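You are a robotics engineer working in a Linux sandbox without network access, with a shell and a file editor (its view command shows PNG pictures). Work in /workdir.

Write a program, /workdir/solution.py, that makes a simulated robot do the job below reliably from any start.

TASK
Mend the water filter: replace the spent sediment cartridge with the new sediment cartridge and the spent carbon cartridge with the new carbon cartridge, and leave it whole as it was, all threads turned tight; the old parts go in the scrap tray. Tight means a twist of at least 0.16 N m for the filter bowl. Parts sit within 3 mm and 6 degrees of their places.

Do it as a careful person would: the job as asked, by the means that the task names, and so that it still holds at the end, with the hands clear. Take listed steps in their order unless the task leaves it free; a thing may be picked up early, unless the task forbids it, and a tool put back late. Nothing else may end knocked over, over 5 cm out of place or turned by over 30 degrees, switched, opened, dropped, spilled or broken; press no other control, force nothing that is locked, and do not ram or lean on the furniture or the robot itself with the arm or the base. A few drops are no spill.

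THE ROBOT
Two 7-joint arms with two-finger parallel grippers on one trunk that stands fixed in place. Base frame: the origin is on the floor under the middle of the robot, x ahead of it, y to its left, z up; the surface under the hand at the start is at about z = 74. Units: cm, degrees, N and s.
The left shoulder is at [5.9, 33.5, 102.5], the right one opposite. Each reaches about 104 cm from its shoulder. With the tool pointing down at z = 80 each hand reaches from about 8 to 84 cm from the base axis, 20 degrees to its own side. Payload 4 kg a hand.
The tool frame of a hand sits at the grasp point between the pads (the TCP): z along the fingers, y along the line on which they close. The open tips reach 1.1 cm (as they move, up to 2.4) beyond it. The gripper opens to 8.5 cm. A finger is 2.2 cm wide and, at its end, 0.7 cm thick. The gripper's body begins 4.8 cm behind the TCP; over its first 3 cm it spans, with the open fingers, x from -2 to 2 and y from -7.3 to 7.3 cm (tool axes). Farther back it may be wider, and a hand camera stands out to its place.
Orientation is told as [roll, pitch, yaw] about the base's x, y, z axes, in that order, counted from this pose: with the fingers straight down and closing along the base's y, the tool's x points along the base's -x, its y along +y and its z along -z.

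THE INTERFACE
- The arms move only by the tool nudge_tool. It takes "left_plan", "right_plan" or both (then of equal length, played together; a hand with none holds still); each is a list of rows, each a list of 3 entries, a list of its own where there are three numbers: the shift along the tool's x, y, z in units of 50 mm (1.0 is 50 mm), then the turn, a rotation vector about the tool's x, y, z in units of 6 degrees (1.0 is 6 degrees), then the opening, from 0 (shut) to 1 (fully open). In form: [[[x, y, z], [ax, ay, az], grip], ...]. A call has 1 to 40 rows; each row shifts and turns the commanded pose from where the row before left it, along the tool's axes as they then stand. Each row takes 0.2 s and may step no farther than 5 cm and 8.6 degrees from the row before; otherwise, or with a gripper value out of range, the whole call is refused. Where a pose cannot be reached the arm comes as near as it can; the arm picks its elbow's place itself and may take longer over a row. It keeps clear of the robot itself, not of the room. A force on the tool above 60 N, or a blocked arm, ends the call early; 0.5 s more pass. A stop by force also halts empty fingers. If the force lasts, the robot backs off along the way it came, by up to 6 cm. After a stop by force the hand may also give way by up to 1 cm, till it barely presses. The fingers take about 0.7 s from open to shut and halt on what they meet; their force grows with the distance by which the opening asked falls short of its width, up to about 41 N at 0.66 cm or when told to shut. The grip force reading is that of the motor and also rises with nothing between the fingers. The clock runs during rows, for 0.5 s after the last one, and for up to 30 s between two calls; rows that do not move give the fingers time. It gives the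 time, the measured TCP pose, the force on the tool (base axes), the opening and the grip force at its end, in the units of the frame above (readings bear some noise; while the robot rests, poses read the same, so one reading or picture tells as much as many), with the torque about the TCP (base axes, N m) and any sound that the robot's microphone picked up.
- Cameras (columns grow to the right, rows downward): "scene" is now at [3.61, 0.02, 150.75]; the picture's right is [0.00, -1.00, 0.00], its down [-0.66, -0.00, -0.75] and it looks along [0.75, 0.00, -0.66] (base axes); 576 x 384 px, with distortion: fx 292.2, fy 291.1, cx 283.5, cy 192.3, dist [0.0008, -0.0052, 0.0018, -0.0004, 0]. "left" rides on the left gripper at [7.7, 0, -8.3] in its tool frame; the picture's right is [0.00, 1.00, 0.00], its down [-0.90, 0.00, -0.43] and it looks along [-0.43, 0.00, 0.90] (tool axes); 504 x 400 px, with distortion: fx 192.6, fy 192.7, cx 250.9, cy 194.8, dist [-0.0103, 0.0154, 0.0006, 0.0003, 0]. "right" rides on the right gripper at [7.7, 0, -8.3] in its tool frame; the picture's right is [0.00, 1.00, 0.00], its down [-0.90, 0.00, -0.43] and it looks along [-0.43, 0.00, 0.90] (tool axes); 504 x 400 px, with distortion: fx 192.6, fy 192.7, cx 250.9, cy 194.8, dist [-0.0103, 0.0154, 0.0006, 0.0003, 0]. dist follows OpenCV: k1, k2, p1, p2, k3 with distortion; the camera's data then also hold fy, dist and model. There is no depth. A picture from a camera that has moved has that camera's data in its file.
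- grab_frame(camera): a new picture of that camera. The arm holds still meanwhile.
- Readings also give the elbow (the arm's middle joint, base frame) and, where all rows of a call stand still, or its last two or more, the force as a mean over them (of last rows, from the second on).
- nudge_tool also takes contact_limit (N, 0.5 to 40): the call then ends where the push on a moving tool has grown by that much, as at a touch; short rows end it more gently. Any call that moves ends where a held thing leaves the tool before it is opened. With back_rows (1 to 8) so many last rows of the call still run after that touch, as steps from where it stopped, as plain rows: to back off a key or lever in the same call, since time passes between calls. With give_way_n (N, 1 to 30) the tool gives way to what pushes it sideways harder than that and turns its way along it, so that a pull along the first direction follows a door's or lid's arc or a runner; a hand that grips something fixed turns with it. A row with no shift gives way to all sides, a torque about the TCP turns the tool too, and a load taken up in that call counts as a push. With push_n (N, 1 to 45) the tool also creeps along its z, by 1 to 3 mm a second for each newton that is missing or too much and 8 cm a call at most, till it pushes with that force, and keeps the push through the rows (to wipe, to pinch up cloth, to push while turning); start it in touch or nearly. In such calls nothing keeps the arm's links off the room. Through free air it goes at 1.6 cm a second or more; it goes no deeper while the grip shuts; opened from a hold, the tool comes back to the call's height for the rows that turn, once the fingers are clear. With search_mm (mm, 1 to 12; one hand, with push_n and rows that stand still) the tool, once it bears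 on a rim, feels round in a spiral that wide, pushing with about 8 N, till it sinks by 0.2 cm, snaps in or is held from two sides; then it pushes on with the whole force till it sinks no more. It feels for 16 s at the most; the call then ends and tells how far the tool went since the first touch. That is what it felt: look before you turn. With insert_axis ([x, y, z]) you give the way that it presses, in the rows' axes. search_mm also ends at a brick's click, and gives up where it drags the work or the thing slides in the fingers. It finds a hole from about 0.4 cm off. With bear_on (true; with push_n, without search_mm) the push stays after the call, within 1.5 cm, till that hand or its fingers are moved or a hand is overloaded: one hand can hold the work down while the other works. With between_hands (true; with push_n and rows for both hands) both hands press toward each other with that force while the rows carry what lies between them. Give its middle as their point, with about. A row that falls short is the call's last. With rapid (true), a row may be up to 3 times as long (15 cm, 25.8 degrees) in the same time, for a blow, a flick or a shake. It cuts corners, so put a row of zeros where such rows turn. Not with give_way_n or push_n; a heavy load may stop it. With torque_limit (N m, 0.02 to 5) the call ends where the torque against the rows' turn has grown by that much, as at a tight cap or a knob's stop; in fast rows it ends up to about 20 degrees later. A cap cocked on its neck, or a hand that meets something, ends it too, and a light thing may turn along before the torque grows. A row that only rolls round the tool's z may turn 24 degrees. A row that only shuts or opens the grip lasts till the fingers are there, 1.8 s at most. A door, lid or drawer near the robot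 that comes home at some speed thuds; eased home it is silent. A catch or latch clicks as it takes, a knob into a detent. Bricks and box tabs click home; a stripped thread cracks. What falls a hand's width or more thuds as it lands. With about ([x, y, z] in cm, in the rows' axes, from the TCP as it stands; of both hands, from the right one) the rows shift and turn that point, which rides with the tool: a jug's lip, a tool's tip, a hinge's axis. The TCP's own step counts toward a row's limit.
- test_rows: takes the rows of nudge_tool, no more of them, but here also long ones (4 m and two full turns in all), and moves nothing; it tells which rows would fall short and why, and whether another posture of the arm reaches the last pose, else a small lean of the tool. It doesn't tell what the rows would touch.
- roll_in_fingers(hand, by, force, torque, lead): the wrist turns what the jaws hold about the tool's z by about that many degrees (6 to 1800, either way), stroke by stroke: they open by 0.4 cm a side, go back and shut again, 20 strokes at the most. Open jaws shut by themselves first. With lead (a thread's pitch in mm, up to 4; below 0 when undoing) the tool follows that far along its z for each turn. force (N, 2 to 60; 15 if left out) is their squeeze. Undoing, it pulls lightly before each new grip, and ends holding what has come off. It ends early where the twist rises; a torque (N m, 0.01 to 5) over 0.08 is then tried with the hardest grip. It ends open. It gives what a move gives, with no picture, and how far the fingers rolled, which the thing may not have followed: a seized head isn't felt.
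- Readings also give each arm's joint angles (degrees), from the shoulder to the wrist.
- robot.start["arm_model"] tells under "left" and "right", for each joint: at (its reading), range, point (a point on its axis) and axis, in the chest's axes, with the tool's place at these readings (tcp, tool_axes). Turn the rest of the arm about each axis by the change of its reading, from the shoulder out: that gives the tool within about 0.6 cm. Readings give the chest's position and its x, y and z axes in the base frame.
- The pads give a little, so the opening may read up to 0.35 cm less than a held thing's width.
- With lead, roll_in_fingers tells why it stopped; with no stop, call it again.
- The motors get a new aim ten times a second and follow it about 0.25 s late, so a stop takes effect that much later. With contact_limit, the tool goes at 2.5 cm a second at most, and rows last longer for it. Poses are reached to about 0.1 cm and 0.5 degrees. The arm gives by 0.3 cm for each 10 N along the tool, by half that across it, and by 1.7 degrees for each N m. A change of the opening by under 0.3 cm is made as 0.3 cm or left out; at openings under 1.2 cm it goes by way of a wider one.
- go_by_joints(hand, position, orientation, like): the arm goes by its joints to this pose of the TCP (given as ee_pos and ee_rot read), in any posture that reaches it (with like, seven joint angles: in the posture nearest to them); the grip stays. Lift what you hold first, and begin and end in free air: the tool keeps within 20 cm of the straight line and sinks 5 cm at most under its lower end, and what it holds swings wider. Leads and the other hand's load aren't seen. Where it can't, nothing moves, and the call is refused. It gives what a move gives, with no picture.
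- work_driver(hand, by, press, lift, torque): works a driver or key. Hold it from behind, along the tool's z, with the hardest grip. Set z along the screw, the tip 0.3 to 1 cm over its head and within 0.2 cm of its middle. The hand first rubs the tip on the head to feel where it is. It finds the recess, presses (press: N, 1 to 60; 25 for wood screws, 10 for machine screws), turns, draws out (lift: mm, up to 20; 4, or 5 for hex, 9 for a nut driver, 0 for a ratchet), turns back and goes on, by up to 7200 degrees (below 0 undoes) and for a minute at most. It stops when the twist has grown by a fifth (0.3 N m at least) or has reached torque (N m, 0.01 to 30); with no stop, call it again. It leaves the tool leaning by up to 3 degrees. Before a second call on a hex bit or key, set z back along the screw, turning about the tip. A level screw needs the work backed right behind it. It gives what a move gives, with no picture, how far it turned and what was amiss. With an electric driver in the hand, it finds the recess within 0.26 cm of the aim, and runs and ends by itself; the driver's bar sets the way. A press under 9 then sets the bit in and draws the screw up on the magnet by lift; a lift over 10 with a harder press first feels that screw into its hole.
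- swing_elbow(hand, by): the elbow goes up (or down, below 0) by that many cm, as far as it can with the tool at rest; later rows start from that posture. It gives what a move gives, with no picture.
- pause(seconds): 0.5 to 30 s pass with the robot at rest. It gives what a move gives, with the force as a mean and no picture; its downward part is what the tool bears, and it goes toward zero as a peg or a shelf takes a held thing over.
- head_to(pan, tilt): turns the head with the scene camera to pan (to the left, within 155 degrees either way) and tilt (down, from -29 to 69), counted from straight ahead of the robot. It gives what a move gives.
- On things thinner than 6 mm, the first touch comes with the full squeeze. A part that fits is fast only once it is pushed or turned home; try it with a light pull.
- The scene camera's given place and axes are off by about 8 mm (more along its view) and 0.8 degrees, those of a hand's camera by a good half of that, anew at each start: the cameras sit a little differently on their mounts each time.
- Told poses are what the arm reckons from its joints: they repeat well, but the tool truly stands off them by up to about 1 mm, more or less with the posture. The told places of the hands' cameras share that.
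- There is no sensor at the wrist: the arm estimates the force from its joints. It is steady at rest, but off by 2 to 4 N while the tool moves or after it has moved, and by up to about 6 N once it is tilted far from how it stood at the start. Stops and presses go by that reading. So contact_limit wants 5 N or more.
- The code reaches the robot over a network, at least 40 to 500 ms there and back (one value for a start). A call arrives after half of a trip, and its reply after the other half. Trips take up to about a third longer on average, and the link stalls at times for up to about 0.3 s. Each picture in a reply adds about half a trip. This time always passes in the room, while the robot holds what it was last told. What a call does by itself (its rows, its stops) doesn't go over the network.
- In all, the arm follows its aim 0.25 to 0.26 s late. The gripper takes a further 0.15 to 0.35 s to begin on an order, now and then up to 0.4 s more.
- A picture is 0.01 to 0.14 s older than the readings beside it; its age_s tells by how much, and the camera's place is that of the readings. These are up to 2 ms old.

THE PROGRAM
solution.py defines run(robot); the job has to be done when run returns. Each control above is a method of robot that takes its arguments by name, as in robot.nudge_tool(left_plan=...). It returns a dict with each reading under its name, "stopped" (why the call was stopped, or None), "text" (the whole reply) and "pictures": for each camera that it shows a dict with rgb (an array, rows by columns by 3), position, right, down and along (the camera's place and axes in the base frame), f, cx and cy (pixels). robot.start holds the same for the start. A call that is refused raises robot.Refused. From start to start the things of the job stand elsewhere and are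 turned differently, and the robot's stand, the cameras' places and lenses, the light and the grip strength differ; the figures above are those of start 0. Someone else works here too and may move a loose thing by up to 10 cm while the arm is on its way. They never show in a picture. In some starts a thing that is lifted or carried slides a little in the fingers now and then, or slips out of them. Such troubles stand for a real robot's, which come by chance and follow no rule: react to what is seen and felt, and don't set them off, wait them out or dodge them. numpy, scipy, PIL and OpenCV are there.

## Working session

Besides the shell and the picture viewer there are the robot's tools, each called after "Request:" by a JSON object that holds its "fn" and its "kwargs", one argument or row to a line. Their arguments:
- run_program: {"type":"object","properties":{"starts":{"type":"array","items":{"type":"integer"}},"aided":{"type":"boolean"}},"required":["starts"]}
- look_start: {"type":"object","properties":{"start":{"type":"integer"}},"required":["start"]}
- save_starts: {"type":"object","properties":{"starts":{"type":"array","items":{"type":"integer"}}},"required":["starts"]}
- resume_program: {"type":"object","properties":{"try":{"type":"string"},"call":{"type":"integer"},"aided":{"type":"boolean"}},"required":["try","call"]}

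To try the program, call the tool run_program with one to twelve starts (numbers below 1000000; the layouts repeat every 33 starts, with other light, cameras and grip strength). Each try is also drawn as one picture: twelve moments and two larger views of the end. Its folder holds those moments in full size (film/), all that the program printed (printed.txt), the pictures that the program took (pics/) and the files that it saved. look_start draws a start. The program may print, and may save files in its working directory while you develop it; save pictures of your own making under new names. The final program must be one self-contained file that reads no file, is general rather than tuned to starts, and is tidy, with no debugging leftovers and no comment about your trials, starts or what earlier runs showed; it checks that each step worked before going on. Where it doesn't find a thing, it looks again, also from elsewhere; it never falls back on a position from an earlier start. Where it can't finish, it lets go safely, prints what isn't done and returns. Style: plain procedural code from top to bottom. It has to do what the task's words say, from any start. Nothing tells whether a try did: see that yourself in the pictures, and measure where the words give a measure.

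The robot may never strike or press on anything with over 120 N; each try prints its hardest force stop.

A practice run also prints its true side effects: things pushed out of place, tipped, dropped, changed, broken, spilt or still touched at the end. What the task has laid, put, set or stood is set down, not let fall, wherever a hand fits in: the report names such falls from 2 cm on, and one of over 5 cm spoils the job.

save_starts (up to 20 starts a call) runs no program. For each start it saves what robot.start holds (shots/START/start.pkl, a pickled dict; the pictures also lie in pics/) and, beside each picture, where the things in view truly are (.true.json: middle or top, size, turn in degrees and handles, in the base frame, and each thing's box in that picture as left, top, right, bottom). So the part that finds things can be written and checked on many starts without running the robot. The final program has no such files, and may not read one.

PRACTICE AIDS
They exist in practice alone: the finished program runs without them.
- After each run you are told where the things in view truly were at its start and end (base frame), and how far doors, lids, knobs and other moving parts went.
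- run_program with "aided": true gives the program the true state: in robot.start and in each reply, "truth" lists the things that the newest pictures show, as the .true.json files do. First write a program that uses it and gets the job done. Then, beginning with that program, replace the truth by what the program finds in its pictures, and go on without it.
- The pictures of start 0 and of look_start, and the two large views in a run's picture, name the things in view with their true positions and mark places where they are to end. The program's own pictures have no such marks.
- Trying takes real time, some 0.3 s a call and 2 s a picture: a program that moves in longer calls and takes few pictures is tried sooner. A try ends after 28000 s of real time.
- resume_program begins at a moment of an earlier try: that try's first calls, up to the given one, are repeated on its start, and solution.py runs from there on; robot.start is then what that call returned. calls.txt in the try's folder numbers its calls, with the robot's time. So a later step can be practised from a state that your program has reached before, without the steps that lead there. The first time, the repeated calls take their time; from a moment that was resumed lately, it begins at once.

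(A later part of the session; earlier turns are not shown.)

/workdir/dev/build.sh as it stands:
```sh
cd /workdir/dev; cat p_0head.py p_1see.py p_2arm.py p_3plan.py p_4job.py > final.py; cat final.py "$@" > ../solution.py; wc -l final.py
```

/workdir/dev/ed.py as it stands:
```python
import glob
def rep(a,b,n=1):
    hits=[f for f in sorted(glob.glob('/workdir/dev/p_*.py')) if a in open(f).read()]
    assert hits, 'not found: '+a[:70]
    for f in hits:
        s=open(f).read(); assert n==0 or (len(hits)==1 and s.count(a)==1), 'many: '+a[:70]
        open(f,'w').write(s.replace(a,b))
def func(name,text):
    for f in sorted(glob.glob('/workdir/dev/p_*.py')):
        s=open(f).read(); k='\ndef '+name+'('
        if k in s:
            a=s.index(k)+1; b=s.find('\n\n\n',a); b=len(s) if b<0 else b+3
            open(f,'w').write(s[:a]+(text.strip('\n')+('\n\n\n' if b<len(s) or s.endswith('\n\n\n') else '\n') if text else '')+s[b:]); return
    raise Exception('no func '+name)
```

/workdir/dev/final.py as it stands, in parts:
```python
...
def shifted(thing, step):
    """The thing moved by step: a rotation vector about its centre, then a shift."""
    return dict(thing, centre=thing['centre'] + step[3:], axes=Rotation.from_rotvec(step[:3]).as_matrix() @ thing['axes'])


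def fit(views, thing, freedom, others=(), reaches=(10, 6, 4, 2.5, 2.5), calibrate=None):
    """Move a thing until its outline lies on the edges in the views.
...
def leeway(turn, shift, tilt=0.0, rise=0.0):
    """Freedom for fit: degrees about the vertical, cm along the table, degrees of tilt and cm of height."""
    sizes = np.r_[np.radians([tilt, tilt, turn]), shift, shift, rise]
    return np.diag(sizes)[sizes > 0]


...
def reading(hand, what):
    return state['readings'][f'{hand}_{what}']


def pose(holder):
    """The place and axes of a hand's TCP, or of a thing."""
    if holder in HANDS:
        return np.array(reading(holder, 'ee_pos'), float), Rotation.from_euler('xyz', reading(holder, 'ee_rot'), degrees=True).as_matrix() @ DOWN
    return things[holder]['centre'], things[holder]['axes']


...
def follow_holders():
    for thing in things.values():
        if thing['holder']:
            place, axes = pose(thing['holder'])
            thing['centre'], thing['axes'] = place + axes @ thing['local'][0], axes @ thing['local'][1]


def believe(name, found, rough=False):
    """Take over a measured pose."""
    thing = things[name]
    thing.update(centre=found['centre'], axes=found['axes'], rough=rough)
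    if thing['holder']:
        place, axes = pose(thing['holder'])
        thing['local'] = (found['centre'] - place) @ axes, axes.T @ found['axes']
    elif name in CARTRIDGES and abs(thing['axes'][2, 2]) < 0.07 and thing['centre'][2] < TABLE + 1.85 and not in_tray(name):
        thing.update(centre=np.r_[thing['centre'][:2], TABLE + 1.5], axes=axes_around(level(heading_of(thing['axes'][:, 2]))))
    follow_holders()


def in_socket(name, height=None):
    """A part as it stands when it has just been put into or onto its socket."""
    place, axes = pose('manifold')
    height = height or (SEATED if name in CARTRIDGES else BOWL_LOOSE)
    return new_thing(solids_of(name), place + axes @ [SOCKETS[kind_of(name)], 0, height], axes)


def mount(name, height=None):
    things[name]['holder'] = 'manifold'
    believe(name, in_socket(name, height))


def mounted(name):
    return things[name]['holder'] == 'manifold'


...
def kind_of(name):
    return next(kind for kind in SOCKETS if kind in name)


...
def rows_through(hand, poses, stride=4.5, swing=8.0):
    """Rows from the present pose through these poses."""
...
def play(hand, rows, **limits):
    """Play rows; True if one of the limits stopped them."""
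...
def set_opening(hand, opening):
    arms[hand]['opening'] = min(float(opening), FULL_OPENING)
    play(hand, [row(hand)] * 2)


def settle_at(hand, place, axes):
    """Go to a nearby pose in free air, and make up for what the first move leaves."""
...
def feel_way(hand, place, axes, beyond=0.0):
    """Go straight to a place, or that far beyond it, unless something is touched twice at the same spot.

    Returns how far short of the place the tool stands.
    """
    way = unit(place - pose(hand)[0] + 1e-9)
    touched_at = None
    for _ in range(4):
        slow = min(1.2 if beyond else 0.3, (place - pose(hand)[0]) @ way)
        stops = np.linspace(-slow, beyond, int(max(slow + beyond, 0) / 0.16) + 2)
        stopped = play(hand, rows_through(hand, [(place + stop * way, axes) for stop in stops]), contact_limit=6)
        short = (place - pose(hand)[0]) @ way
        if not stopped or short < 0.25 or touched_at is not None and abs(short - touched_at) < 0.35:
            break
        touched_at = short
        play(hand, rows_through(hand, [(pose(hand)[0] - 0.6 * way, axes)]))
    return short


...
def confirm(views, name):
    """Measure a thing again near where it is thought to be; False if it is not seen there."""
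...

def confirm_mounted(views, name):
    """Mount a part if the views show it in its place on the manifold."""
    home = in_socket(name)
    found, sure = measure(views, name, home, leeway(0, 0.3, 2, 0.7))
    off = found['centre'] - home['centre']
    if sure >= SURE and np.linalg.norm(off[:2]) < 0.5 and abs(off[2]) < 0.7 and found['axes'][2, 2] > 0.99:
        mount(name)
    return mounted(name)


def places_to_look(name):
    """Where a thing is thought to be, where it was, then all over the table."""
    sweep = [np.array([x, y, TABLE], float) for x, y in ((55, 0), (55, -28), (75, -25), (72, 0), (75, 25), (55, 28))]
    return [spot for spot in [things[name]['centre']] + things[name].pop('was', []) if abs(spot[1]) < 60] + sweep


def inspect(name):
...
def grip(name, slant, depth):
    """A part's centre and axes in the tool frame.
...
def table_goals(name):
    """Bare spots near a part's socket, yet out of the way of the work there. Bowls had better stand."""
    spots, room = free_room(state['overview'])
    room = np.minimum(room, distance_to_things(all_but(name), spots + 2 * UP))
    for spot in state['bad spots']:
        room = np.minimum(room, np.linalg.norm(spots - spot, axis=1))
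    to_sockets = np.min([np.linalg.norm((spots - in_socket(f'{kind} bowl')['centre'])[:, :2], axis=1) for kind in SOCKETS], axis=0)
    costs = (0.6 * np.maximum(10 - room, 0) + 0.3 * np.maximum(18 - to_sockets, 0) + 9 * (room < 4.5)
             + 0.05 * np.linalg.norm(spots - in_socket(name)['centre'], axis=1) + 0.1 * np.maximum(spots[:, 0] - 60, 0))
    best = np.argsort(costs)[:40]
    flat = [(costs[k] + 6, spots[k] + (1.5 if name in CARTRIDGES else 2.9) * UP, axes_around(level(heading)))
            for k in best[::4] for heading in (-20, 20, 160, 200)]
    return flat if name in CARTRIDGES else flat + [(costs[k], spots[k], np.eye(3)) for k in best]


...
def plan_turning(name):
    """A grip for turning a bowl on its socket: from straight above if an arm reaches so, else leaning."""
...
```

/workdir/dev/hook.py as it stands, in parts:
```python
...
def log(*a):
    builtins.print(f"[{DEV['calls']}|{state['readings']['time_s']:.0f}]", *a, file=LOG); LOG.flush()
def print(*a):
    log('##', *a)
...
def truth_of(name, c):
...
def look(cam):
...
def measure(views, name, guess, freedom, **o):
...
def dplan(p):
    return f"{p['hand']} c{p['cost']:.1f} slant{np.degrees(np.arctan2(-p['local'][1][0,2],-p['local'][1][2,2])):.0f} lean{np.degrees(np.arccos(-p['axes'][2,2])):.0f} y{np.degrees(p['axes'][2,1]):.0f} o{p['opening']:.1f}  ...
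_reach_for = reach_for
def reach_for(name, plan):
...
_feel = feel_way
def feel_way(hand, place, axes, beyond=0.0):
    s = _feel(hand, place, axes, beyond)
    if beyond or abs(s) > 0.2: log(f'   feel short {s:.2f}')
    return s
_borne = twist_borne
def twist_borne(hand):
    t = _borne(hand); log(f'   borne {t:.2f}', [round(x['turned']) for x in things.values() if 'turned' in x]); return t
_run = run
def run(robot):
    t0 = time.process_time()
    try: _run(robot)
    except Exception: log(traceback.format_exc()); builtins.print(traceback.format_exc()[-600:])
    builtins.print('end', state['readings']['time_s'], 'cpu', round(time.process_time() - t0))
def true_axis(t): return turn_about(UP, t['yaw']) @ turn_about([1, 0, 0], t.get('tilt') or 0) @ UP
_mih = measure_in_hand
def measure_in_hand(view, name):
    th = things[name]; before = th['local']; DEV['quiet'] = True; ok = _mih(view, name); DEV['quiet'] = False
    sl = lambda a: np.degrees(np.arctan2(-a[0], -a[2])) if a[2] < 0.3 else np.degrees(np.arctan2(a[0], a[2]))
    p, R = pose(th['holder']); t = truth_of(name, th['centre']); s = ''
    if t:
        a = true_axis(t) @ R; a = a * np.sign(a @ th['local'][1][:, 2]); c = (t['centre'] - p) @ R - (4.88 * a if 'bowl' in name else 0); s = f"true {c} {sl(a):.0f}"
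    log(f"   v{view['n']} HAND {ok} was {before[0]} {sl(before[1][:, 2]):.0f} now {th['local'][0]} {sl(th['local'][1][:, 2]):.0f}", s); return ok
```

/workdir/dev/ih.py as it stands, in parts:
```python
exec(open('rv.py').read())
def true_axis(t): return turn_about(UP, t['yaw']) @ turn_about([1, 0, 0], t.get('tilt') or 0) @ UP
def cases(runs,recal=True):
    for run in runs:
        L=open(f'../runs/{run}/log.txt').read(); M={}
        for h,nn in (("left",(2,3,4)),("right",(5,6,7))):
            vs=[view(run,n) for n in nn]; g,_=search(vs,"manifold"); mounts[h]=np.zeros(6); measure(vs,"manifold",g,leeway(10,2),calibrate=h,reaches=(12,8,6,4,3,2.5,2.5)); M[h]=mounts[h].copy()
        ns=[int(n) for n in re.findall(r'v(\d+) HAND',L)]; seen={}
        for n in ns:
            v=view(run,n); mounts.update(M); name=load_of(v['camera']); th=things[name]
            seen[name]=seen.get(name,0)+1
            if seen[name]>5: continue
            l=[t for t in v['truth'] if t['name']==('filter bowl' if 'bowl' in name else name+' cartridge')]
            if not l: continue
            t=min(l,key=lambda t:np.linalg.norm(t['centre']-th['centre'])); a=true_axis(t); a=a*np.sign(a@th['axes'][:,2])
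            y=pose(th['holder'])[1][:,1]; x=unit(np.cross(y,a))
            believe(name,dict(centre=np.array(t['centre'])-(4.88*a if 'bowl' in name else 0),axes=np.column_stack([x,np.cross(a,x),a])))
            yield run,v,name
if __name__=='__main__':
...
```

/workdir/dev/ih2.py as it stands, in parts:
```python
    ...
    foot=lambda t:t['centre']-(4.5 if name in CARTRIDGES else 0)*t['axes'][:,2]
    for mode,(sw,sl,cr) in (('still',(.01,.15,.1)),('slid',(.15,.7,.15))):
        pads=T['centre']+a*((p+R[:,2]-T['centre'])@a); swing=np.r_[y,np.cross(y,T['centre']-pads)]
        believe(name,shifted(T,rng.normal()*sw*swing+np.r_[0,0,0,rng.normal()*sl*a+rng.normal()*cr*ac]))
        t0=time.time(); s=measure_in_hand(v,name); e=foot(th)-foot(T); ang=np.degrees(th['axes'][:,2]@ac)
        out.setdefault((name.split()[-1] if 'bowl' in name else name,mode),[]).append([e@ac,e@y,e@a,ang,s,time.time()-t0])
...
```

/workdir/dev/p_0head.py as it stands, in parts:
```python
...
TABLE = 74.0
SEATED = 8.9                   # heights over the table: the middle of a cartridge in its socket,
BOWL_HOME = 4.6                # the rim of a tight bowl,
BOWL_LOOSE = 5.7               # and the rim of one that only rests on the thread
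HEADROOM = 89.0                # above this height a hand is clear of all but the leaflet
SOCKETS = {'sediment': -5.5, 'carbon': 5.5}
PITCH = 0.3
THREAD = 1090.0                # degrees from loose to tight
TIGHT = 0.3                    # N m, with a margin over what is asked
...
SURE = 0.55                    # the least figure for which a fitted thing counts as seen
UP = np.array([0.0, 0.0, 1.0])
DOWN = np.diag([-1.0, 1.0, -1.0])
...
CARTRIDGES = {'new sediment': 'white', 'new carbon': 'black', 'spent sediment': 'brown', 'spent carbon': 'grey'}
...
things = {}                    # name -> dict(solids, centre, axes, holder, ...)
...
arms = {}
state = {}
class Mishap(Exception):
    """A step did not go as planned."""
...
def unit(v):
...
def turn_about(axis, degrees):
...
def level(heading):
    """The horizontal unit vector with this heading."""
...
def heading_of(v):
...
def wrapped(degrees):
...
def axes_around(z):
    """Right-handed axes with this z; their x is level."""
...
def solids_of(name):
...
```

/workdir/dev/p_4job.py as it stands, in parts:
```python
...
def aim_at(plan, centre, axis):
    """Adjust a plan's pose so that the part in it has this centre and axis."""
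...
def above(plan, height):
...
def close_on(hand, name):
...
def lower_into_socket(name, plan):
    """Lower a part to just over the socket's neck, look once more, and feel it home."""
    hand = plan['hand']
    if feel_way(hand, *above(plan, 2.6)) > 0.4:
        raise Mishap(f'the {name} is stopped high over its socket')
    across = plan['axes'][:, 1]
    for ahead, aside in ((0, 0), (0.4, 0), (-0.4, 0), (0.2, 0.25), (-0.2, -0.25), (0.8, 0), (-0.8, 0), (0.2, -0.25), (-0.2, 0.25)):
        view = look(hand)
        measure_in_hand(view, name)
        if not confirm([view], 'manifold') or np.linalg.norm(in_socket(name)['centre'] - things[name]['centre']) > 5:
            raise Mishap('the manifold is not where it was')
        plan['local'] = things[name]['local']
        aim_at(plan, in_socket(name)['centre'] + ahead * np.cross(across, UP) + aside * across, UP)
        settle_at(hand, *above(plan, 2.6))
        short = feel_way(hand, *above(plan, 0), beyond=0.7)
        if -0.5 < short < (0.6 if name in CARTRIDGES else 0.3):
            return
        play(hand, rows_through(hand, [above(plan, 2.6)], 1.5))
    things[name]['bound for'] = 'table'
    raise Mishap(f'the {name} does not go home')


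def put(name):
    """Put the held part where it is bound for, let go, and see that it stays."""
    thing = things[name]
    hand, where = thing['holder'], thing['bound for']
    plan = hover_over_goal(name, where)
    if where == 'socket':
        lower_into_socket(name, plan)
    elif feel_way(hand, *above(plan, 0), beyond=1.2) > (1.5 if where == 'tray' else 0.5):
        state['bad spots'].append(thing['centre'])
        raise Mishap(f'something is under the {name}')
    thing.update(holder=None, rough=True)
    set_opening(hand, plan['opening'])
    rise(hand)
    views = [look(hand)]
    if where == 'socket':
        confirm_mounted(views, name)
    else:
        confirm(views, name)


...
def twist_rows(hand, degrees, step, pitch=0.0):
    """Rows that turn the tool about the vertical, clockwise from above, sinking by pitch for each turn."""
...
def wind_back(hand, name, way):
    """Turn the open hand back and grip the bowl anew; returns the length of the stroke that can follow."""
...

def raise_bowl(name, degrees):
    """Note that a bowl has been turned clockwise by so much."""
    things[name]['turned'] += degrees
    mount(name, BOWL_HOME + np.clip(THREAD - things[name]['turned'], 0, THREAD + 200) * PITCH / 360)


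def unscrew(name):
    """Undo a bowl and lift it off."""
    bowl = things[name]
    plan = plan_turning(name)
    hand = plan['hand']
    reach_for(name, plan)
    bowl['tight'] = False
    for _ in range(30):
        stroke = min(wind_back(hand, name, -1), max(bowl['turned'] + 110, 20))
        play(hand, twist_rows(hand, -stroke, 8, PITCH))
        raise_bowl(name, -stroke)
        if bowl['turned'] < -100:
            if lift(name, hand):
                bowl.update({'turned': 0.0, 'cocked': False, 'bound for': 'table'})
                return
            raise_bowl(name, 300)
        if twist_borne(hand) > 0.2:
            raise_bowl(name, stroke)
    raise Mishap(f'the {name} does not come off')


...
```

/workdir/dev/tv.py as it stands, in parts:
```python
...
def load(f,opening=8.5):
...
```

View /tmp/m.png

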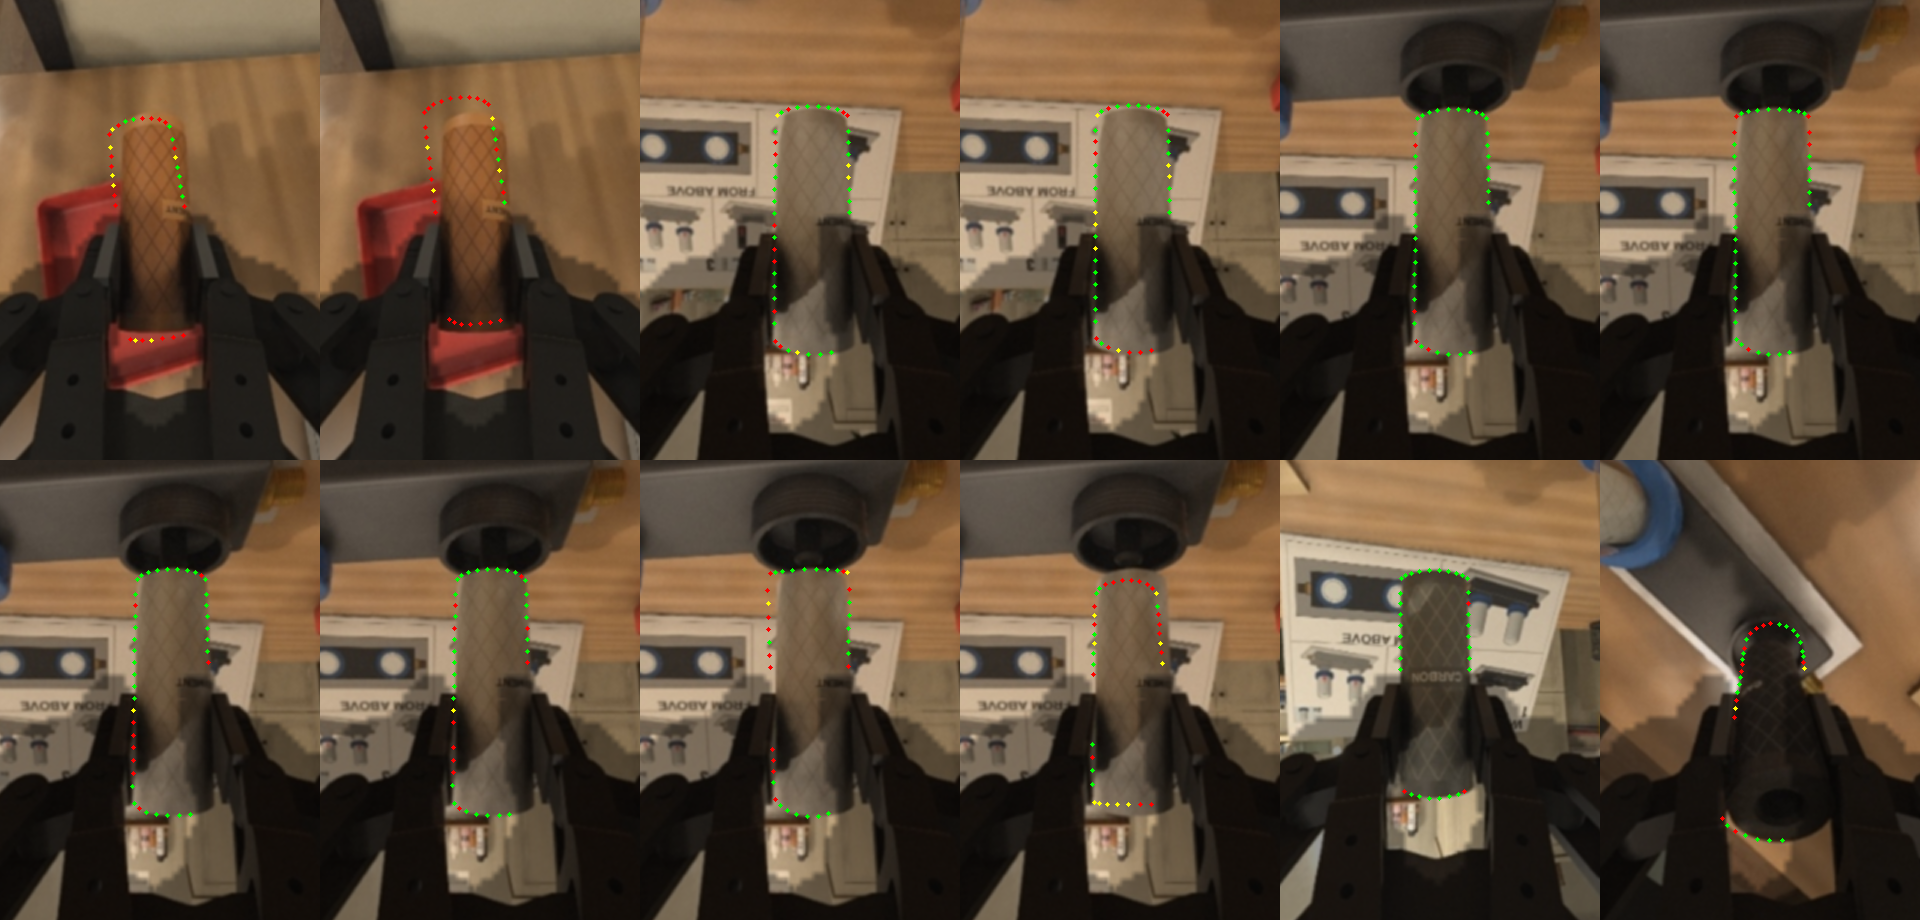

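```bash
cd /workdir/dev
cat >> hook.py <<'E'
_cmd2 = command
def command(control, **k):
    if state['readings']['time_s'] > 2600 or DEV['calls'] > 1700: raise SystemError('too long')
    return _cmd2(control, **k)
def load_state(robot, run, n):
    d = pickle.load(open(f'/workdir/runs/{run}/v{n:03d}.pkl', 'rb'))
    state.update({'robot': robot, 'readings': robot.start, 'oriented': True, 'checked': False, 'setbacks': 0, 'bad spots': [], 'dice': np.random.default_rng(0)})
    for a, k in ((things, 'things'), (mounts, 'mounts'), (arms, 'arms'), (wood_tint, 'tint')): a.clear(); a.update(d[k])
    for nm, t in things.items(): t['solids'] = solids_of(nm)
def true_socket(name):
    t = truth_of('manifold', np.zeros(3)); return np.r_[t['centre'][:2], TABLE + (SEATED if name in CARTRIDGES else BOWL_LOOSE)] + SOCKETS[kind_of(name)] * level(t['yaw'])
def true_pose(name):
    th = things[name]; t = truth_of(name, th['centre'] + (4.88 * th['axes'][:, 2] if 'bowl' in name else 0)); a = true_axis(t); a = a * np.sign(a @ th['axes'][:, 2])
    x = unit(np.cross(th['axes'][:, 1], a)); return dict(centre=np.array(t['centre']) - (4.88 * a if 'bowl' in name else 0), axes=np.column_stack([x, np.cross(a, x), a]))
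E
cat > x1.py <<'E'
def run(robot):
    load_state(robot, '015_start7', 57); name = 'new carbon'; hand = 'right'
    plan = dict(hand=hand, axes=pose(hand)[1])
    for lim in (6, 13):
      for ahead, aside in ((0,0),(.25,0),(-.25,0),(.4,0),(-.4,0),(0,.2),(0,-.2),(0,.35),(0,-.35),(.6,0),(-.6,0)):
        look(hand); believe(name, true_pose(name)); plan['local'] = things[name]['local']; y = plan['axes'][:, 1]
        aim_at(plan, true_socket(name) + ahead * np.cross(y, UP) + aside * y, UP); settle_at(hand, *above(plan, 2.6))
        rows = rows_through(hand, [(above(plan, h)[0], plan['axes']) for h in np.arange(2.4, -0.3, -0.16)])
        r = command('nudge_tool', right_plan=rows, contact_limit=lim); p = pose(hand)[0] - plan['place']
        l = things[name]['local']; builtins.print(lim, ahead, aside, 'end', np.array([p @ np.cross(y, UP), p @ y, p[2]]), 'slant', round(np.degrees(np.arctan2(-l[1][0, 2], -l[1][2, 2]))), np.array(r['right_force']))
        play(hand, rows_through(hand, [above(plan, 2.6)], 1.5))
E
sh build.sh hook.py x1.py; sed -n '343,346p' ../runs/015_start7/calls.txt | cut -c1-100
```

```text
1418 final.py
343 681.8 s grab_frame
344 683.1 s nudge_tool
345 684.0 s nudge_tool
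346 685.0 s nudge_tool
```

Request:
{"fn": "resume_program", "kwargs": {
  "try": "runs/015_start7",
  "call": 343,
  "aided": true
}}

```text
start 7: the program crashed; ended at 738 s after 41 calls; force stops 0; side effects: tf carbon is still touched; picture: runs/016_start7/film.png
truly, at the start (base frame, cm): filter manifold middle [55.1, 10.5, 77.1], turned -104.0 degrees; new sediment cartridge middle [53.2, -11.8, 75.5], turned -93.0 degrees; new carbon cartridge middle [56.0, -29.1, 75.5], turned -9.0 degrees; filter bowl middle [56.4, 15.8, 83.5], turned -104.0 degrees; filter bowl middle [53.7, 5.1, 83.5], turned -104.0 degrees; spent sediment cartridge middle [56.4, 15.8, 82.9], turned -104.0 degrees; spent carbon cartridge middle [53.7, 5.1, 82.9], turned -104.0 degrees; scrap top [68.2, 39.5, 74.4], turned -91.0 degrees; cartridge board middle [63.0, -16.0, 74.7], turned -90.0 degrees
truly, at the end (base frame, cm): filter manifold middle [55.1, 10.5, 77.1], turned -104.0 degrees; new sediment cartridge middle [56.4, 15.8, 82.9], turned 80.0 degrees; new carbon cartridge middle [55.4, 5.2, 86.3], turned 22.0 degrees; filter bowl middle [56.4, 15.8, 83.5], turned 96.0 degrees; filter bowl middle [50.2, 32.9, 78.9], turned 79.0 degrees; spent sediment cartridge middle [71.4, 38.6, 75.9], turned 163.0 degrees; spent carbon cartridge middle [65.6, 39.3, 75.9], turned 180.0 degrees; scrap top [68.2, 39.5, 74.4], turned -91.0 degrees; cartridge board middle [63.0, -16.0, 74.7], turned -90.0 degrees; water filter leaflet middle [88.3, 8.7, 87.3], turned -86.0 degrees; scrap tray middle [68.2, 39.5, 75.7], turned -91.0 degrees
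6 0 0 end [ 0.02 -0.06  0.1 ] slant 45 [-0.2  0.7  5.8]
6 0.25 0 end [-0.06 -0.03  1.6 ] slant 46 [1.2 0.1 2.3]
6 -0.25 0 end [0.06 0.01 0.11] slant 47 [4.1 3.2 2.1]
6 0.4 0 end [-0.06 -0.09  1.86] slant 48 [0.8 0.3 1.5]
6 -0.4 0 end [ 0.03 -0.22  0.3 ] slant 51 [4.1 0.6 2.7]
6 0 0.2 end [ 0.07 -0.22  1.99] slant 57 [1.3 0.5 2.1]
6 0 -0.2 end [ 0.12 -0.04  1.02] slant 71 [0.9 2.  3.6]
6 0 0.35 end [ 0.15 -0.16  0.94] slant 103 [2.8 1.6 4.1]
Traceback (most recent call last):
  File "solution.py", line 1518, in run
    aim_at(plan, true_socket(name) + ahead * np.cross(y, UP) + aside * y, UP); settle_at(hand, *above(plan, 2.6))
                                                                               ~~~~~~~~~^^^^^^^^^^^^^^^^^^^^^^^^^
  File "solution.py", line 614, in settle_at
    play(hand, rows_through(hand, [(place, axes)], 2.0))
    ~~~~^^^^^^^^^^^^^^^^^^^^^^^^^^^^^^^^^^^^^^^^^^^^^^^^
  File "solution.py", line 595, in play
    raise Mishap(f"the {hand} arm did not get through: {reply['stopped'] or 'out of reach'}")
<run_path>.Mishap: the right arm did not get through: stopped in row 3 (right hand): the arm was blocked (forearm on something outside); the commanded pose is now the measured one
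```

```bash
cd /workdir/dev; cat > x1.py <<'E'
def run(robot):
    load_state(robot, '015_start7', 57); name = 'new carbon'; hand = 'right'
    local = (np.array([1.07, 0, 2.64]), grip(name, 45, 0)[1]); plan = dict(hand=hand, axes=pose(hand)[1], local=local)
    for lim in (6, 13):
      for ahead, aside in ((0,0),(.25,0),(-.25,0),(.4,0),(-.4,0),(0,.2),(0,-.2),(0,.35),(0,-.35),(.6,0),(-.6,0)):
        y = plan['axes'][:, 1]; look(hand)
        aim_at(plan, true_socket(name) + ahead * np.cross(y, UP) + aside * y, UP); settle_at(hand, *above(plan, 2.6))
        rows = rows_through(hand, [(above(plan, h)[0], plan['axes']) for h in np.arange(2.4, -0.3, -0.16)])
        r = command('nudge_tool', right_plan=rows, contact_limit=lim); p = pose(hand)[0] - plan['place']
        play(hand, rows_through(hand, [above(plan, 2.6)], 1.5)); look(hand); t = truth_of(name, things[name]['centre']); P, R = pose(hand)
        builtins.print(lim, ahead, aside, 'end', np.array([p @ np.cross(y, UP), p @ y, p[2]]), np.array(r['right_force']), 'then', (t['centre'] - P) @ R, t['tilt'])
E
sh build.sh hook.py x1.py
```

```text
1418 final.py
```

Request:
{"fn": "resume_program", "kwargs": {
  "try": "runs/015_start7",
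  "call": 343,
  "aided": true
}}

```text
start 7: the program ran to its end; ended at 835 s after 124 calls; force stops 0; side effects: tf carbon is still touched; picture: runs/017_start7/film.png
truly, at the start (base frame, cm): filter manifold middle [55.1, 10.5, 77.1], turned -104.0 degrees; new sediment cartridge middle [53.2, -11.8, 75.5], turned -93.0 degrees; new carbon cartridge middle [56.0, -29.1, 75.5], turned -9.0 degrees; filter bowl middle [56.4, 15.8, 83.5], turned -104.0 degrees; filter bowl middle [53.7, 5.1, 83.5], turned -104.0 degrees; spent sediment cartridge middle [56.4, 15.8, 82.9], turned -104.0 degrees; spent carbon cartridge middle [53.7, 5.1, 82.9], turned -104.0 degrees; scrap top [68.2, 39.5, 74.4], turned -91.0 degrees; cartridge board middle [63.0, -16.0, 74.7], turned -90.0 degrees
truly, at the end (base frame, cm): filter manifold middle [55.1, 10.5, 77.1], turned -104.0 degrees; new sediment cartridge middle [56.4, 15.8, 82.9], turned 80.0 degrees; new carbon cartridge middle [53.6, 4.5, 85.5], turned 21.0 degrees; filter bowl middle [56.4, 15.8, 83.5], turned 96.0 degrees; filter bowl middle [50.2, 32.9, 78.9], turned 79.0 degrees; spent sediment cartridge middle [71.4, 38.6, 75.9], turned 163.0 degrees; spent carbon cartridge middle [65.6, 39.3, 75.9], turned 180.0 degrees; scrap top [68.2, 39.5, 74.4], turned -91.0 degrees; cartridge board middle [63.0, -16.0, 74.7], turned -90.0 degrees; water filter leaflet middle [88.3, 8.7, 87.3], turned -86.0 degrees; scrap tray middle [68.2, 39.5, 75.7], turned -91.0 degrees
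6 0 0 end [-0.    0.01  0.01] [0.9 0.7 2.2] then [1.05 0.04 2.67] 179
6 0.25 0 end [-0.07 -0.07  1.56] [2.2 1.4 1.2] then [ 1.1  -0.02  2.64] 179
6 -0.25 0 end [ 0.13 -0.03 -0.02] [2.2 3.8 3.3] then [1.02 0.01 2.66] 180
6 0.4 0 end [-0.02 -0.05  1.78] [ 1.3 -0.3  2.3] then [1.03 0.06 2.66] 179
6 -0.4 0 end [ 0.14 -0.03  1.48] [1.6 3.  0.7] then [ 1.04 -0.    2.61] 179
6 0 0.2 end [-0.04 -0.13  0.01] [ 4.6 -0.5  3.1] then [ 1.05 -0.06  2.59] 179
6 0 -0.2 end [-0.03  0.1   1.42] [ 0.4 -1.   1.6] then [1.06 0.03 2.67] 179
6 0 0.35 end [-0.06 -0.21  1.38] [ 3.4 -0.1  1. ] then [0.99 0.03 2.65] 179
6 0 -0.35 end [0.05 0.08 1.64] [1.9 0.4 2.7] then [1.05 0.03 2.64] 179
6 0.6 0 end [-0.06  0.01  1.78] [1.8 0.4 2.4] then [ 1.04 -0.    2.64] 180
6 -0.6 0 end [ 0.05 -0.11  1.76] [ 0.9 -0.1  3.2] then [1.03 0.03 2.54] 180
13 0 0 end [-0.05 -0.06 -0.01] [ 1.1 -1.   3.7] then [ 1.06 -0.04  2.65] 180
13 0.25 0 end [-0.12  0.    0.01] [ 0.5 -3.2  3.3] then [ 1.1  -0.02  2.65] 179
13 -0.25 0 end [ 0.12 -0.   -0.03] [2.6 4.1 2. ] then [ 1.02 -0.06  2.63] 180
13 0.4 0 end [-0.   -0.02  1.76] [1.3 0.8 1.7] then [ 1.09 -0.03  2.67] 180
13 -0.4 0 end [ 0.26 -0.01 -0.02] [2.4 3.9 3.2] then [1.02 0.01 2.63] 180
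13 0 0.2 end [-0.08 -0.11 -0.01] [ 3.8 -1.4  5. ] then [ 1.02 -0.05  2.59] 179
13 0 -0.2 end [-0.03  0.06 -0.02] [-0.9 -0.8  4.5] then [1.   0.06 2.63] 179
13 0 0.35 end [-0.09 -0.25 -0.  ] [ 4.3 -0.1  4.3] then [ 1.  -0.1  2.6] 179
13 0 -0.35 end [-0.01  0.25 -0.02] [-2.1  0.3  4.1] then [1.05 0.02 2.59] 180
13 0.6 0 end [0.08 0.02 1.76] [1.3 0.9 1.2] then [ 1.07 -0.02  2.65] 180
13 -0.6 0 end [0.01 0.   1.77] [2.1 0.7 2.7] then [ 1.01 -0.03  2.6 ] 179
```

```bash
cd /workdir/dev; cat > /tmp/e.py <<'E'
import sys; sys.path.insert(0,'/workdir/dev')
from ed import *
rep("BOWL_LOOSE = 5.7 ","BOWL_LOOSE = 5.5 ")
func('measure_in_hand','''
def measure_in_hand(view, name):
    """See how a part sits in the fingers now, for it may have slid or swung between them.

    A swing shows only where the camera looks well along the part.
    """
    thing = things[name]
    place, axes = pose(thing['holder'])
    y, along = axes[:, 1], thing['axes'][:, 2]
    if name in CARTRIDGES:
        view = dict(view, maps={CARTRIDGES[name]: 0.4 + 0.6 * view['maps'][CARTRIDGES[name]]})
    end_on = abs(along @ unit(thing['centre'] - view['eye'])) > 0.68
    pads = thing['centre'] + along * ((place + axes[:, 2] - thing['centre']) @ along)
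    swing = np.r_[y, np.cross(y, thing['centre'] - pads)]
    slide, across, aside = (np.r_[0, 0, 0, way] for way in (along, np.cross(y, along), y))
    freedom = np.array([(0.03 if end_on else 0.006) * swing, 0.3 * slide, 0.04 * across, 0.05 * aside, np.r_[0.01 * across[3:], 0, 0, 0]])
    best, best_share, _ = fit([view], thing, freedom, reaches=(5, 4, 3, 3))
    if best_share < 0.75:
        swings = (0, -0.12, 0.12, -0.25, 0.25, -0.4, 0.4) if end_on else (0,)
        for step in [a * swing + b * slide for a in swings for b in (0, -0.7, 0.7, -1.4, 1.4, -2.1, 2.1)]:
            found, share, count = fit([view], shifted(thing, step), freedom, reaches=(8, 6, 4, 3, 3))
            if share > max(best_share + 0.15, 0.7) and count > 20:
                best, best_share = found, share
    if best_share >= SURE:
        believe(name, best)
    return best_share
''')
rep("def feel_way(hand, place, axes, beyond=0.0):","def feel_way(hand, place, axes, beyond=0.0, force=6):")
rep("contact_limit=6)","contact_limit=force)")
rep('''    across = plan['axes'][:, 1]
    for ahead, aside in ((0, 0), (0.4, 0), (-0.4, 0), (0.2, 0.25), (-0.2, -0.25), (0.8, 0), (-0.8, 0), (0.2, -0.25), (-0.2, 0.25)):''',
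'''    across = plan['axes'][:, 1]
    for ahead, aside in ((0, 0), (0.45, 0), (-0.45, 0), (0, 0.35), (0, -0.35), (0.9, 0), (-0.9, 0)):''')
rep('''        plan['local'] = things[name]['local']
        aim_at(plan, in_socket(name)['centre'] + ahead''','''        if np.abs(things[name]['local'][1] - plan['local'][1]).max() > 0.15:
            raise Mishap(f'the {name} has swung in the fingers')
        plan['local'] = things[name]['local']
        aim_at(plan, in_socket(name)['centre'] + ahead''')
rep("short = feel_way(hand, *above(plan, 0), beyond=0.7)\n        if -0.5 < short < (0.6 if name in CARTRIDGES else 0.3):",
    "short = feel_way(hand, *above(plan, 0), beyond=0.8, force=13)\n        if -0.6 < short < (0.7 if name in CARTRIDGES else 0.4):")
rep('''    flat = [(costs[k] + 6, spots[k] + (1.5 if name in CARTRIDGES else 2.9) * UP, axes_around(level(heading)))
            for k in best[::4] for heading in (-20, 20, 160, 200)]
    return flat if name in CARTRIDGES else flat + [(costs[k], spots[k], np.eye(3)) for k in best]''',
'''    (lying_cost, lying), (standing_cost, standing) = ((0, 1.55), (4, 4.5)) if name in CARTRIDGES else ((6, 2.9), (0, 0))
    return ([(costs[k] + lying_cost, spots[k] + lying * UP, axes_around(level(heading))) for k in best[::4] for heading in (-20, 20, 160, 200)]
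            + [(costs[k] + standing_cost, spots[k] + standing * UP, np.eye(3)) for k in best])''')
rep("Bowls had better stand.","Bowls had better stand, cartridges lie.")
rep("centre=np.r_[thing['centre'][:2], TABLE + 1.5], axes=axes_around","centre=np.r_[thing['centre'][:2], TABLE + 1.53], axes=axes_around")
func('confirm_mounted','''
def confirm_mounted(views, name):
    """Mount a part if the views show it on its socket. A bowl at an odd height has missed the thread."""
    home = in_socket(name)
    fits = [measure(views, name, shifted(home, np.r_[0, 0, 0, rise * UP]), leeway(0, 0.15, 1.5, 0.5))
            for rise in ((0,) if name in CARTRIDGES else (0, -1, 1))]
    found, sure = max(fits, key=lambda entry: entry[1])
    off = found['centre'] - home['centre']
    if sure >= SURE and np.linalg.norm(off[:2]) < 0.5 and found['axes'][2, 2] > 0.99:
        if abs(off[2]) < 0.6:
            mount(name)
        elif name not in CARTRIDGES:
            mount(name, BOWL_LOOSE + off[2])
            things[name]['cocked'] = True
    return mounted(name)
''')
func('twist_borne','''
def twist_borne(hand):
    """Let go of the bowl; returns the clockwise twist that the fingers put on it, free of the reading's offset."""
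    gripping = command('pause', seconds=0.5)[f'{hand}_ft_torque'][2]
    set_opening(hand, 5.9)
    return gripping - command('pause', seconds=0.5)[f'{hand}_ft_torque'][2]
''')
func('raise_bowl','''
def note_turn(name, degrees):
    """Note that a bowl has been turned clockwise by so much."""
    bowl = things[name]
    sunk = np.diff(np.clip([bowl['turned'], bowl['turned'] + degrees], -200, THREAD))[0] * PITCH / 360
    bowl['turned'] += degrees
    mount(name, bowl['local'][0][2] - sunk)
''')
rep("raise_bowl(","note_turn(",0)
rep("if twist_borne(hand) > 0.2:","if twist_borne(hand) < -0.25:")
func('tighten','''
def turn_until_resisted(hand, name, stroke):
    """Turn a gripped bowl clockwise, slowly near its seat; returns the degrees gone and whether it resists.

    A stop by torque leaves no twist standing, so single degrees follow it.
    """
    ahead = THREAD - 50 - things[name]['turned']
    degrees, step, limit = (min(stroke - 5, ahead), 8, 0.55) if ahead > 5 else (min(stroke - 5, 39), 1, 0.35)
    before, unloaded = pose(hand)[1], reading(hand, 'ft_torque')[2]
    stopped = play(hand, twist_rows(hand, degrees, step, PITCH), torque_limit=limit)
    if stopped:
        degrees += wrapped(-heading_of((pose(hand)[1] @ before.T)[:, 0]) - degrees + 150) - 150
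    if stopped or reading(hand, 'ft_torque')[2] - unloaded > 0.2:
        for _ in range(5):
            if reading(hand, 'ft_torque')[2] - unloaded > TIGHT + 0.2:
                break
            play(hand, twist_rows(hand, 0.8, 1))
            degrees += 0.8
    return degrees, reading(hand, 'ft_torque')[2] - unloaded > 0.2


def tighten(name):
    """Screw a bowl down until the fingers bear the twist that is asked, and see that it is right down."""
    bowl = things[name]
    plan = plan_turning(name)
    hand = plan['hand']
    reach_for(name, plan)
    stroke, twist = 0, 0
    for _ in range(60):
        if stroke < 15:
            stroke = wind_back(hand, name, 1)
        elif arms[hand]['opening']:
            close_on(hand, name)
        degrees, resists = turn_until_resisted(hand, name, stroke)
        note_turn(name, degrees)
        stroke -= degrees
        if resists or stroke < 15:
            twist = twist_borne(hand)
        if twist >= TIGHT or bowl['turned'] > THREAD + 300:
            break
    if twist < TIGHT:
        bowl['cocked'] = True
        raise Mishap(f'the {name} turns without getting tight')
    rise(hand)
    views = [look(hand)]
    confirm(views, 'manifold')
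    home = in_socket(name, BOWL_HOME)
    found, sure = measure(views, name, home, leeway(0, 0.05, 0, 0.7))
    if bowl['turned'] < THREAD - 150 and (sure < SURE or found['centre'][2] - home['centre'][2] > 0.25):
        bowl['cocked'] = True
        raise Mishap(f'the {name} went tight before it was down')
    bowl.update(tight=True, turned=THREAD)
    mount(name, BOWL_HOME)
''')
E
python /tmp/e.py; python - <<'E'
s=open('/workdir/dev/hook.py').read()
a=s.index("def true_axis(t)"); b=s.index("_cmd2 = command")
s=s[:a]+'''def true_local(name, truth, slant0):
    th = things[name]; p, R = pose(th['holder']); DEV['truth'] = truth; t = truth_of(name, th['centre'] + (4.88 * th['axes'][:, 2] if 'bowl' in name else 0))
    if not t: return None
    S = np.arange(slant0 - 40, slant0 + 40, 0.25); A = turn_about([0, 1, 0], S) @ DOWN; tl = np.degrees(np.arccos(np.clip((A[:, :, 2] @ R.T)[:, 2], -1, 1)))
    k = (np.minimum(abs(tl - t['tilt']), abs(180 - tl - t['tilt'])) + 0.05 * abs(S - slant0)).argmin()
    return (t['centre'] - p) @ R - (4.88 * A[k][:, 2] if 'bowl' in name else 0), A[k], S[k]
def slant_of(a): return np.degrees(np.arctan2(-a[0, 2], -a[2, 2]))
_lift = lift
def lift(name, hand):
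    ok = _lift(name, hand)
    if ok: DEV['slant0'] = slant_of(things[name]['local'][1])
    return ok
_mih = measure_in_hand
def measure_in_hand(view, name):
    th = things[name]; before = th['local']; ok = _mih(view, name); t = true_local(name, DEV['truth'], DEV.get('slant0', slant_of(before[1])))
    log(f"   v{view['n']} HAND {ok:.2f} was {before[0]} {slant_of(before[1]):.0f} now {th['local'][0]} {slant_of(th['local'][1]):.0f}", f"true {t[0]} {t[2]:.0f}" if t else ''); return ok
'''+s[b:]
s=s[:s.index("def true_pose")]
s=s.replace("def feel_way(hand, place, axes, beyond=0.0):\n    s = _feel(hand, place, axes, beyond)","def feel_way(hand, place, axes, beyond=0.0, force=6):\n    s = _feel(hand, place, axes, beyond, force)")
s=s.replace("np.arccos(-p['axes'][2,2])","np.arccos(min(1,-p['axes'][2,2]))")
open('/workdir/dev/hook.py','w').write(s)
s=open('/workdir/dev/ih.py').read()
a=s.index("            l=[t for"); b=s.index("            yield run")
s=s[:a]+'''            if n-1 not in ns: s0=slant_of(th['local'][1]); s0=min((0,20,35,45,55,-20),key=lambda x:abs(x-s0)) if name!=last[0] or n-last[1]>3 else last[2]
            last[:]=name,n,s0; t=true_local(name,v['truth'],s0)
            if not t: continue
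            th['local']=t[:2]; follow_holders()
'''+s[b:]
s=s.replace("def cases(","H=open('hook.py').read(); DEV={}; last=[None,0,0]\nexec(H[H.index('def truth_of'):H.index('def off(')]+H[H.index('def true_local'):H.index('_lift = lift')])\ndef cases(")
open('/workdir/dev/ih.py','w').write(s)
E
sh build.sh hook.py; sed -i "s/(.15,.7,.15)/(.15 if abs(slant_of(T['local'][1]))<25 else .01,.7,.1)/" ih2.py; python ih2.py 015_start4 015_start7 015_start16 015_start28 2>&1 | tail -32
```

```text
1449 final.py
015_start4 29 new sediment still [ 0.05 -0.   -0.03 -0.58  0.48  0.06]
015_start4 29 new sediment slid [ 0.   -0.    0.15  0.31  0.49  0.06]
015_start4 30 new sediment slid [ 0.06  0.   -0.88  0.86  0.36  0.06]
015_start4 31 new sediment still [-0.06  0.    0.12  0.77  0.37  0.06]
015_start4 31 new sediment slid [ 0.22 -0.    1.02 -0.18  0.31  0.05]
015_start4 32 new sediment still [-0.08 -0.    0.2   1.03  0.38  0.05]
015_start4 32 new sediment slid [ 0.14 -0.   -0.   -0.69  0.45  0.06]
015_start7 29 new sediment still [ 0.22 -0.   -0.04 -0.3   0.5   0.06]
015_start7 55 new carbon slid [-0.38 -0.03  0.02  1.69  0.71  0.05]
015_start16 29 new sediment slid [ 0.07  0.   -0.88  0.17  0.32  0.05]
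015_start16 30 new sediment slid [ 0.22 -0.    0.19 -2.16  0.53  0.06]
015_start16 46 carbon bowl slid [ 0.64  0.01 -0.39 -6.53  0.71  0.6 ]
015_start28 32 new sediment still [ 0.06 -0.    0.06  0.17  0.21  0.06]
015_start28 32 new sediment slid [-0.08  0.   -0.24 -0.06  0.3   0.06]
015_start28 38 sediment bowl still [-0.41  0.01 -0.09  1.59  0.67  0.68]
015_start28 38 sediment bowl slid [-0.46 -0.   -0.07  5.7   0.75  0.66]
015_start28 48 carbon bowl slid [ 0.24  0.   -2.73 -2.17  0.22  0.74]
('bowl', 'slid') 40 mean [ 0.06  0.03 -0.04 -0.93  0.81  0.48] sd [0.16 0.03 0.48 2.72 0.12 0.27]
('bowl', 'still') 40 mean [ 0.03  0.03  0.06 -0.28  0.84  0.11] sd [0.11 0.03 0.14 1.14 0.08 0.23]
('new carbon', 'slid') 16 mean [-0.01 -0.01  0.02  0.05  0.86  0.09] sd [0.14 0.05 0.13 0.92 0.11 0.12]
('new carbon', 'still') 16 mean [-0.05 -0.01  0.05 -0.05  0.86  0.05] sd [0.09 0.05 0.09 0.56 0.11 0.11]
('new sediment', 'slid') 18 mean [ 0.04 -0.   -0.08 -0.13  0.66  0.05] sd [0.1  0.03 0.49 0.71 0.24 0.02]
('new sediment', 'still') 18 mean [ 0.   -0.01  0.01  0.21  0.72  0.03] sd [0.1  0.04 0.09 0.55 0.24 0.02]
('spent carbon', 'slid') 9 mean [ 0.05  0.02  0.12 -0.07  0.86  0.04] sd [0.09 0.03 0.23 0.53 0.11 0.03]
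('spent carbon', 'still') 9 mean [ 0.05  0.02  0.07 -0.13  0.88  0.02] sd [0.12 0.03 0.09 0.51 0.12 0.03]
('spent sediment', 'slid') 9 mean [-0.02  0.02  0.16  0.02  0.9   0.03] sd [0.1  0.05 0.2  0.52 0.1  0.02]
('spent sediment', 'still') 9 mean [-0.05  0.03  0.08 -0.36  0.91  0.01] sd [0.13 0.04 0.12 0.5  0.1  0.02]
```

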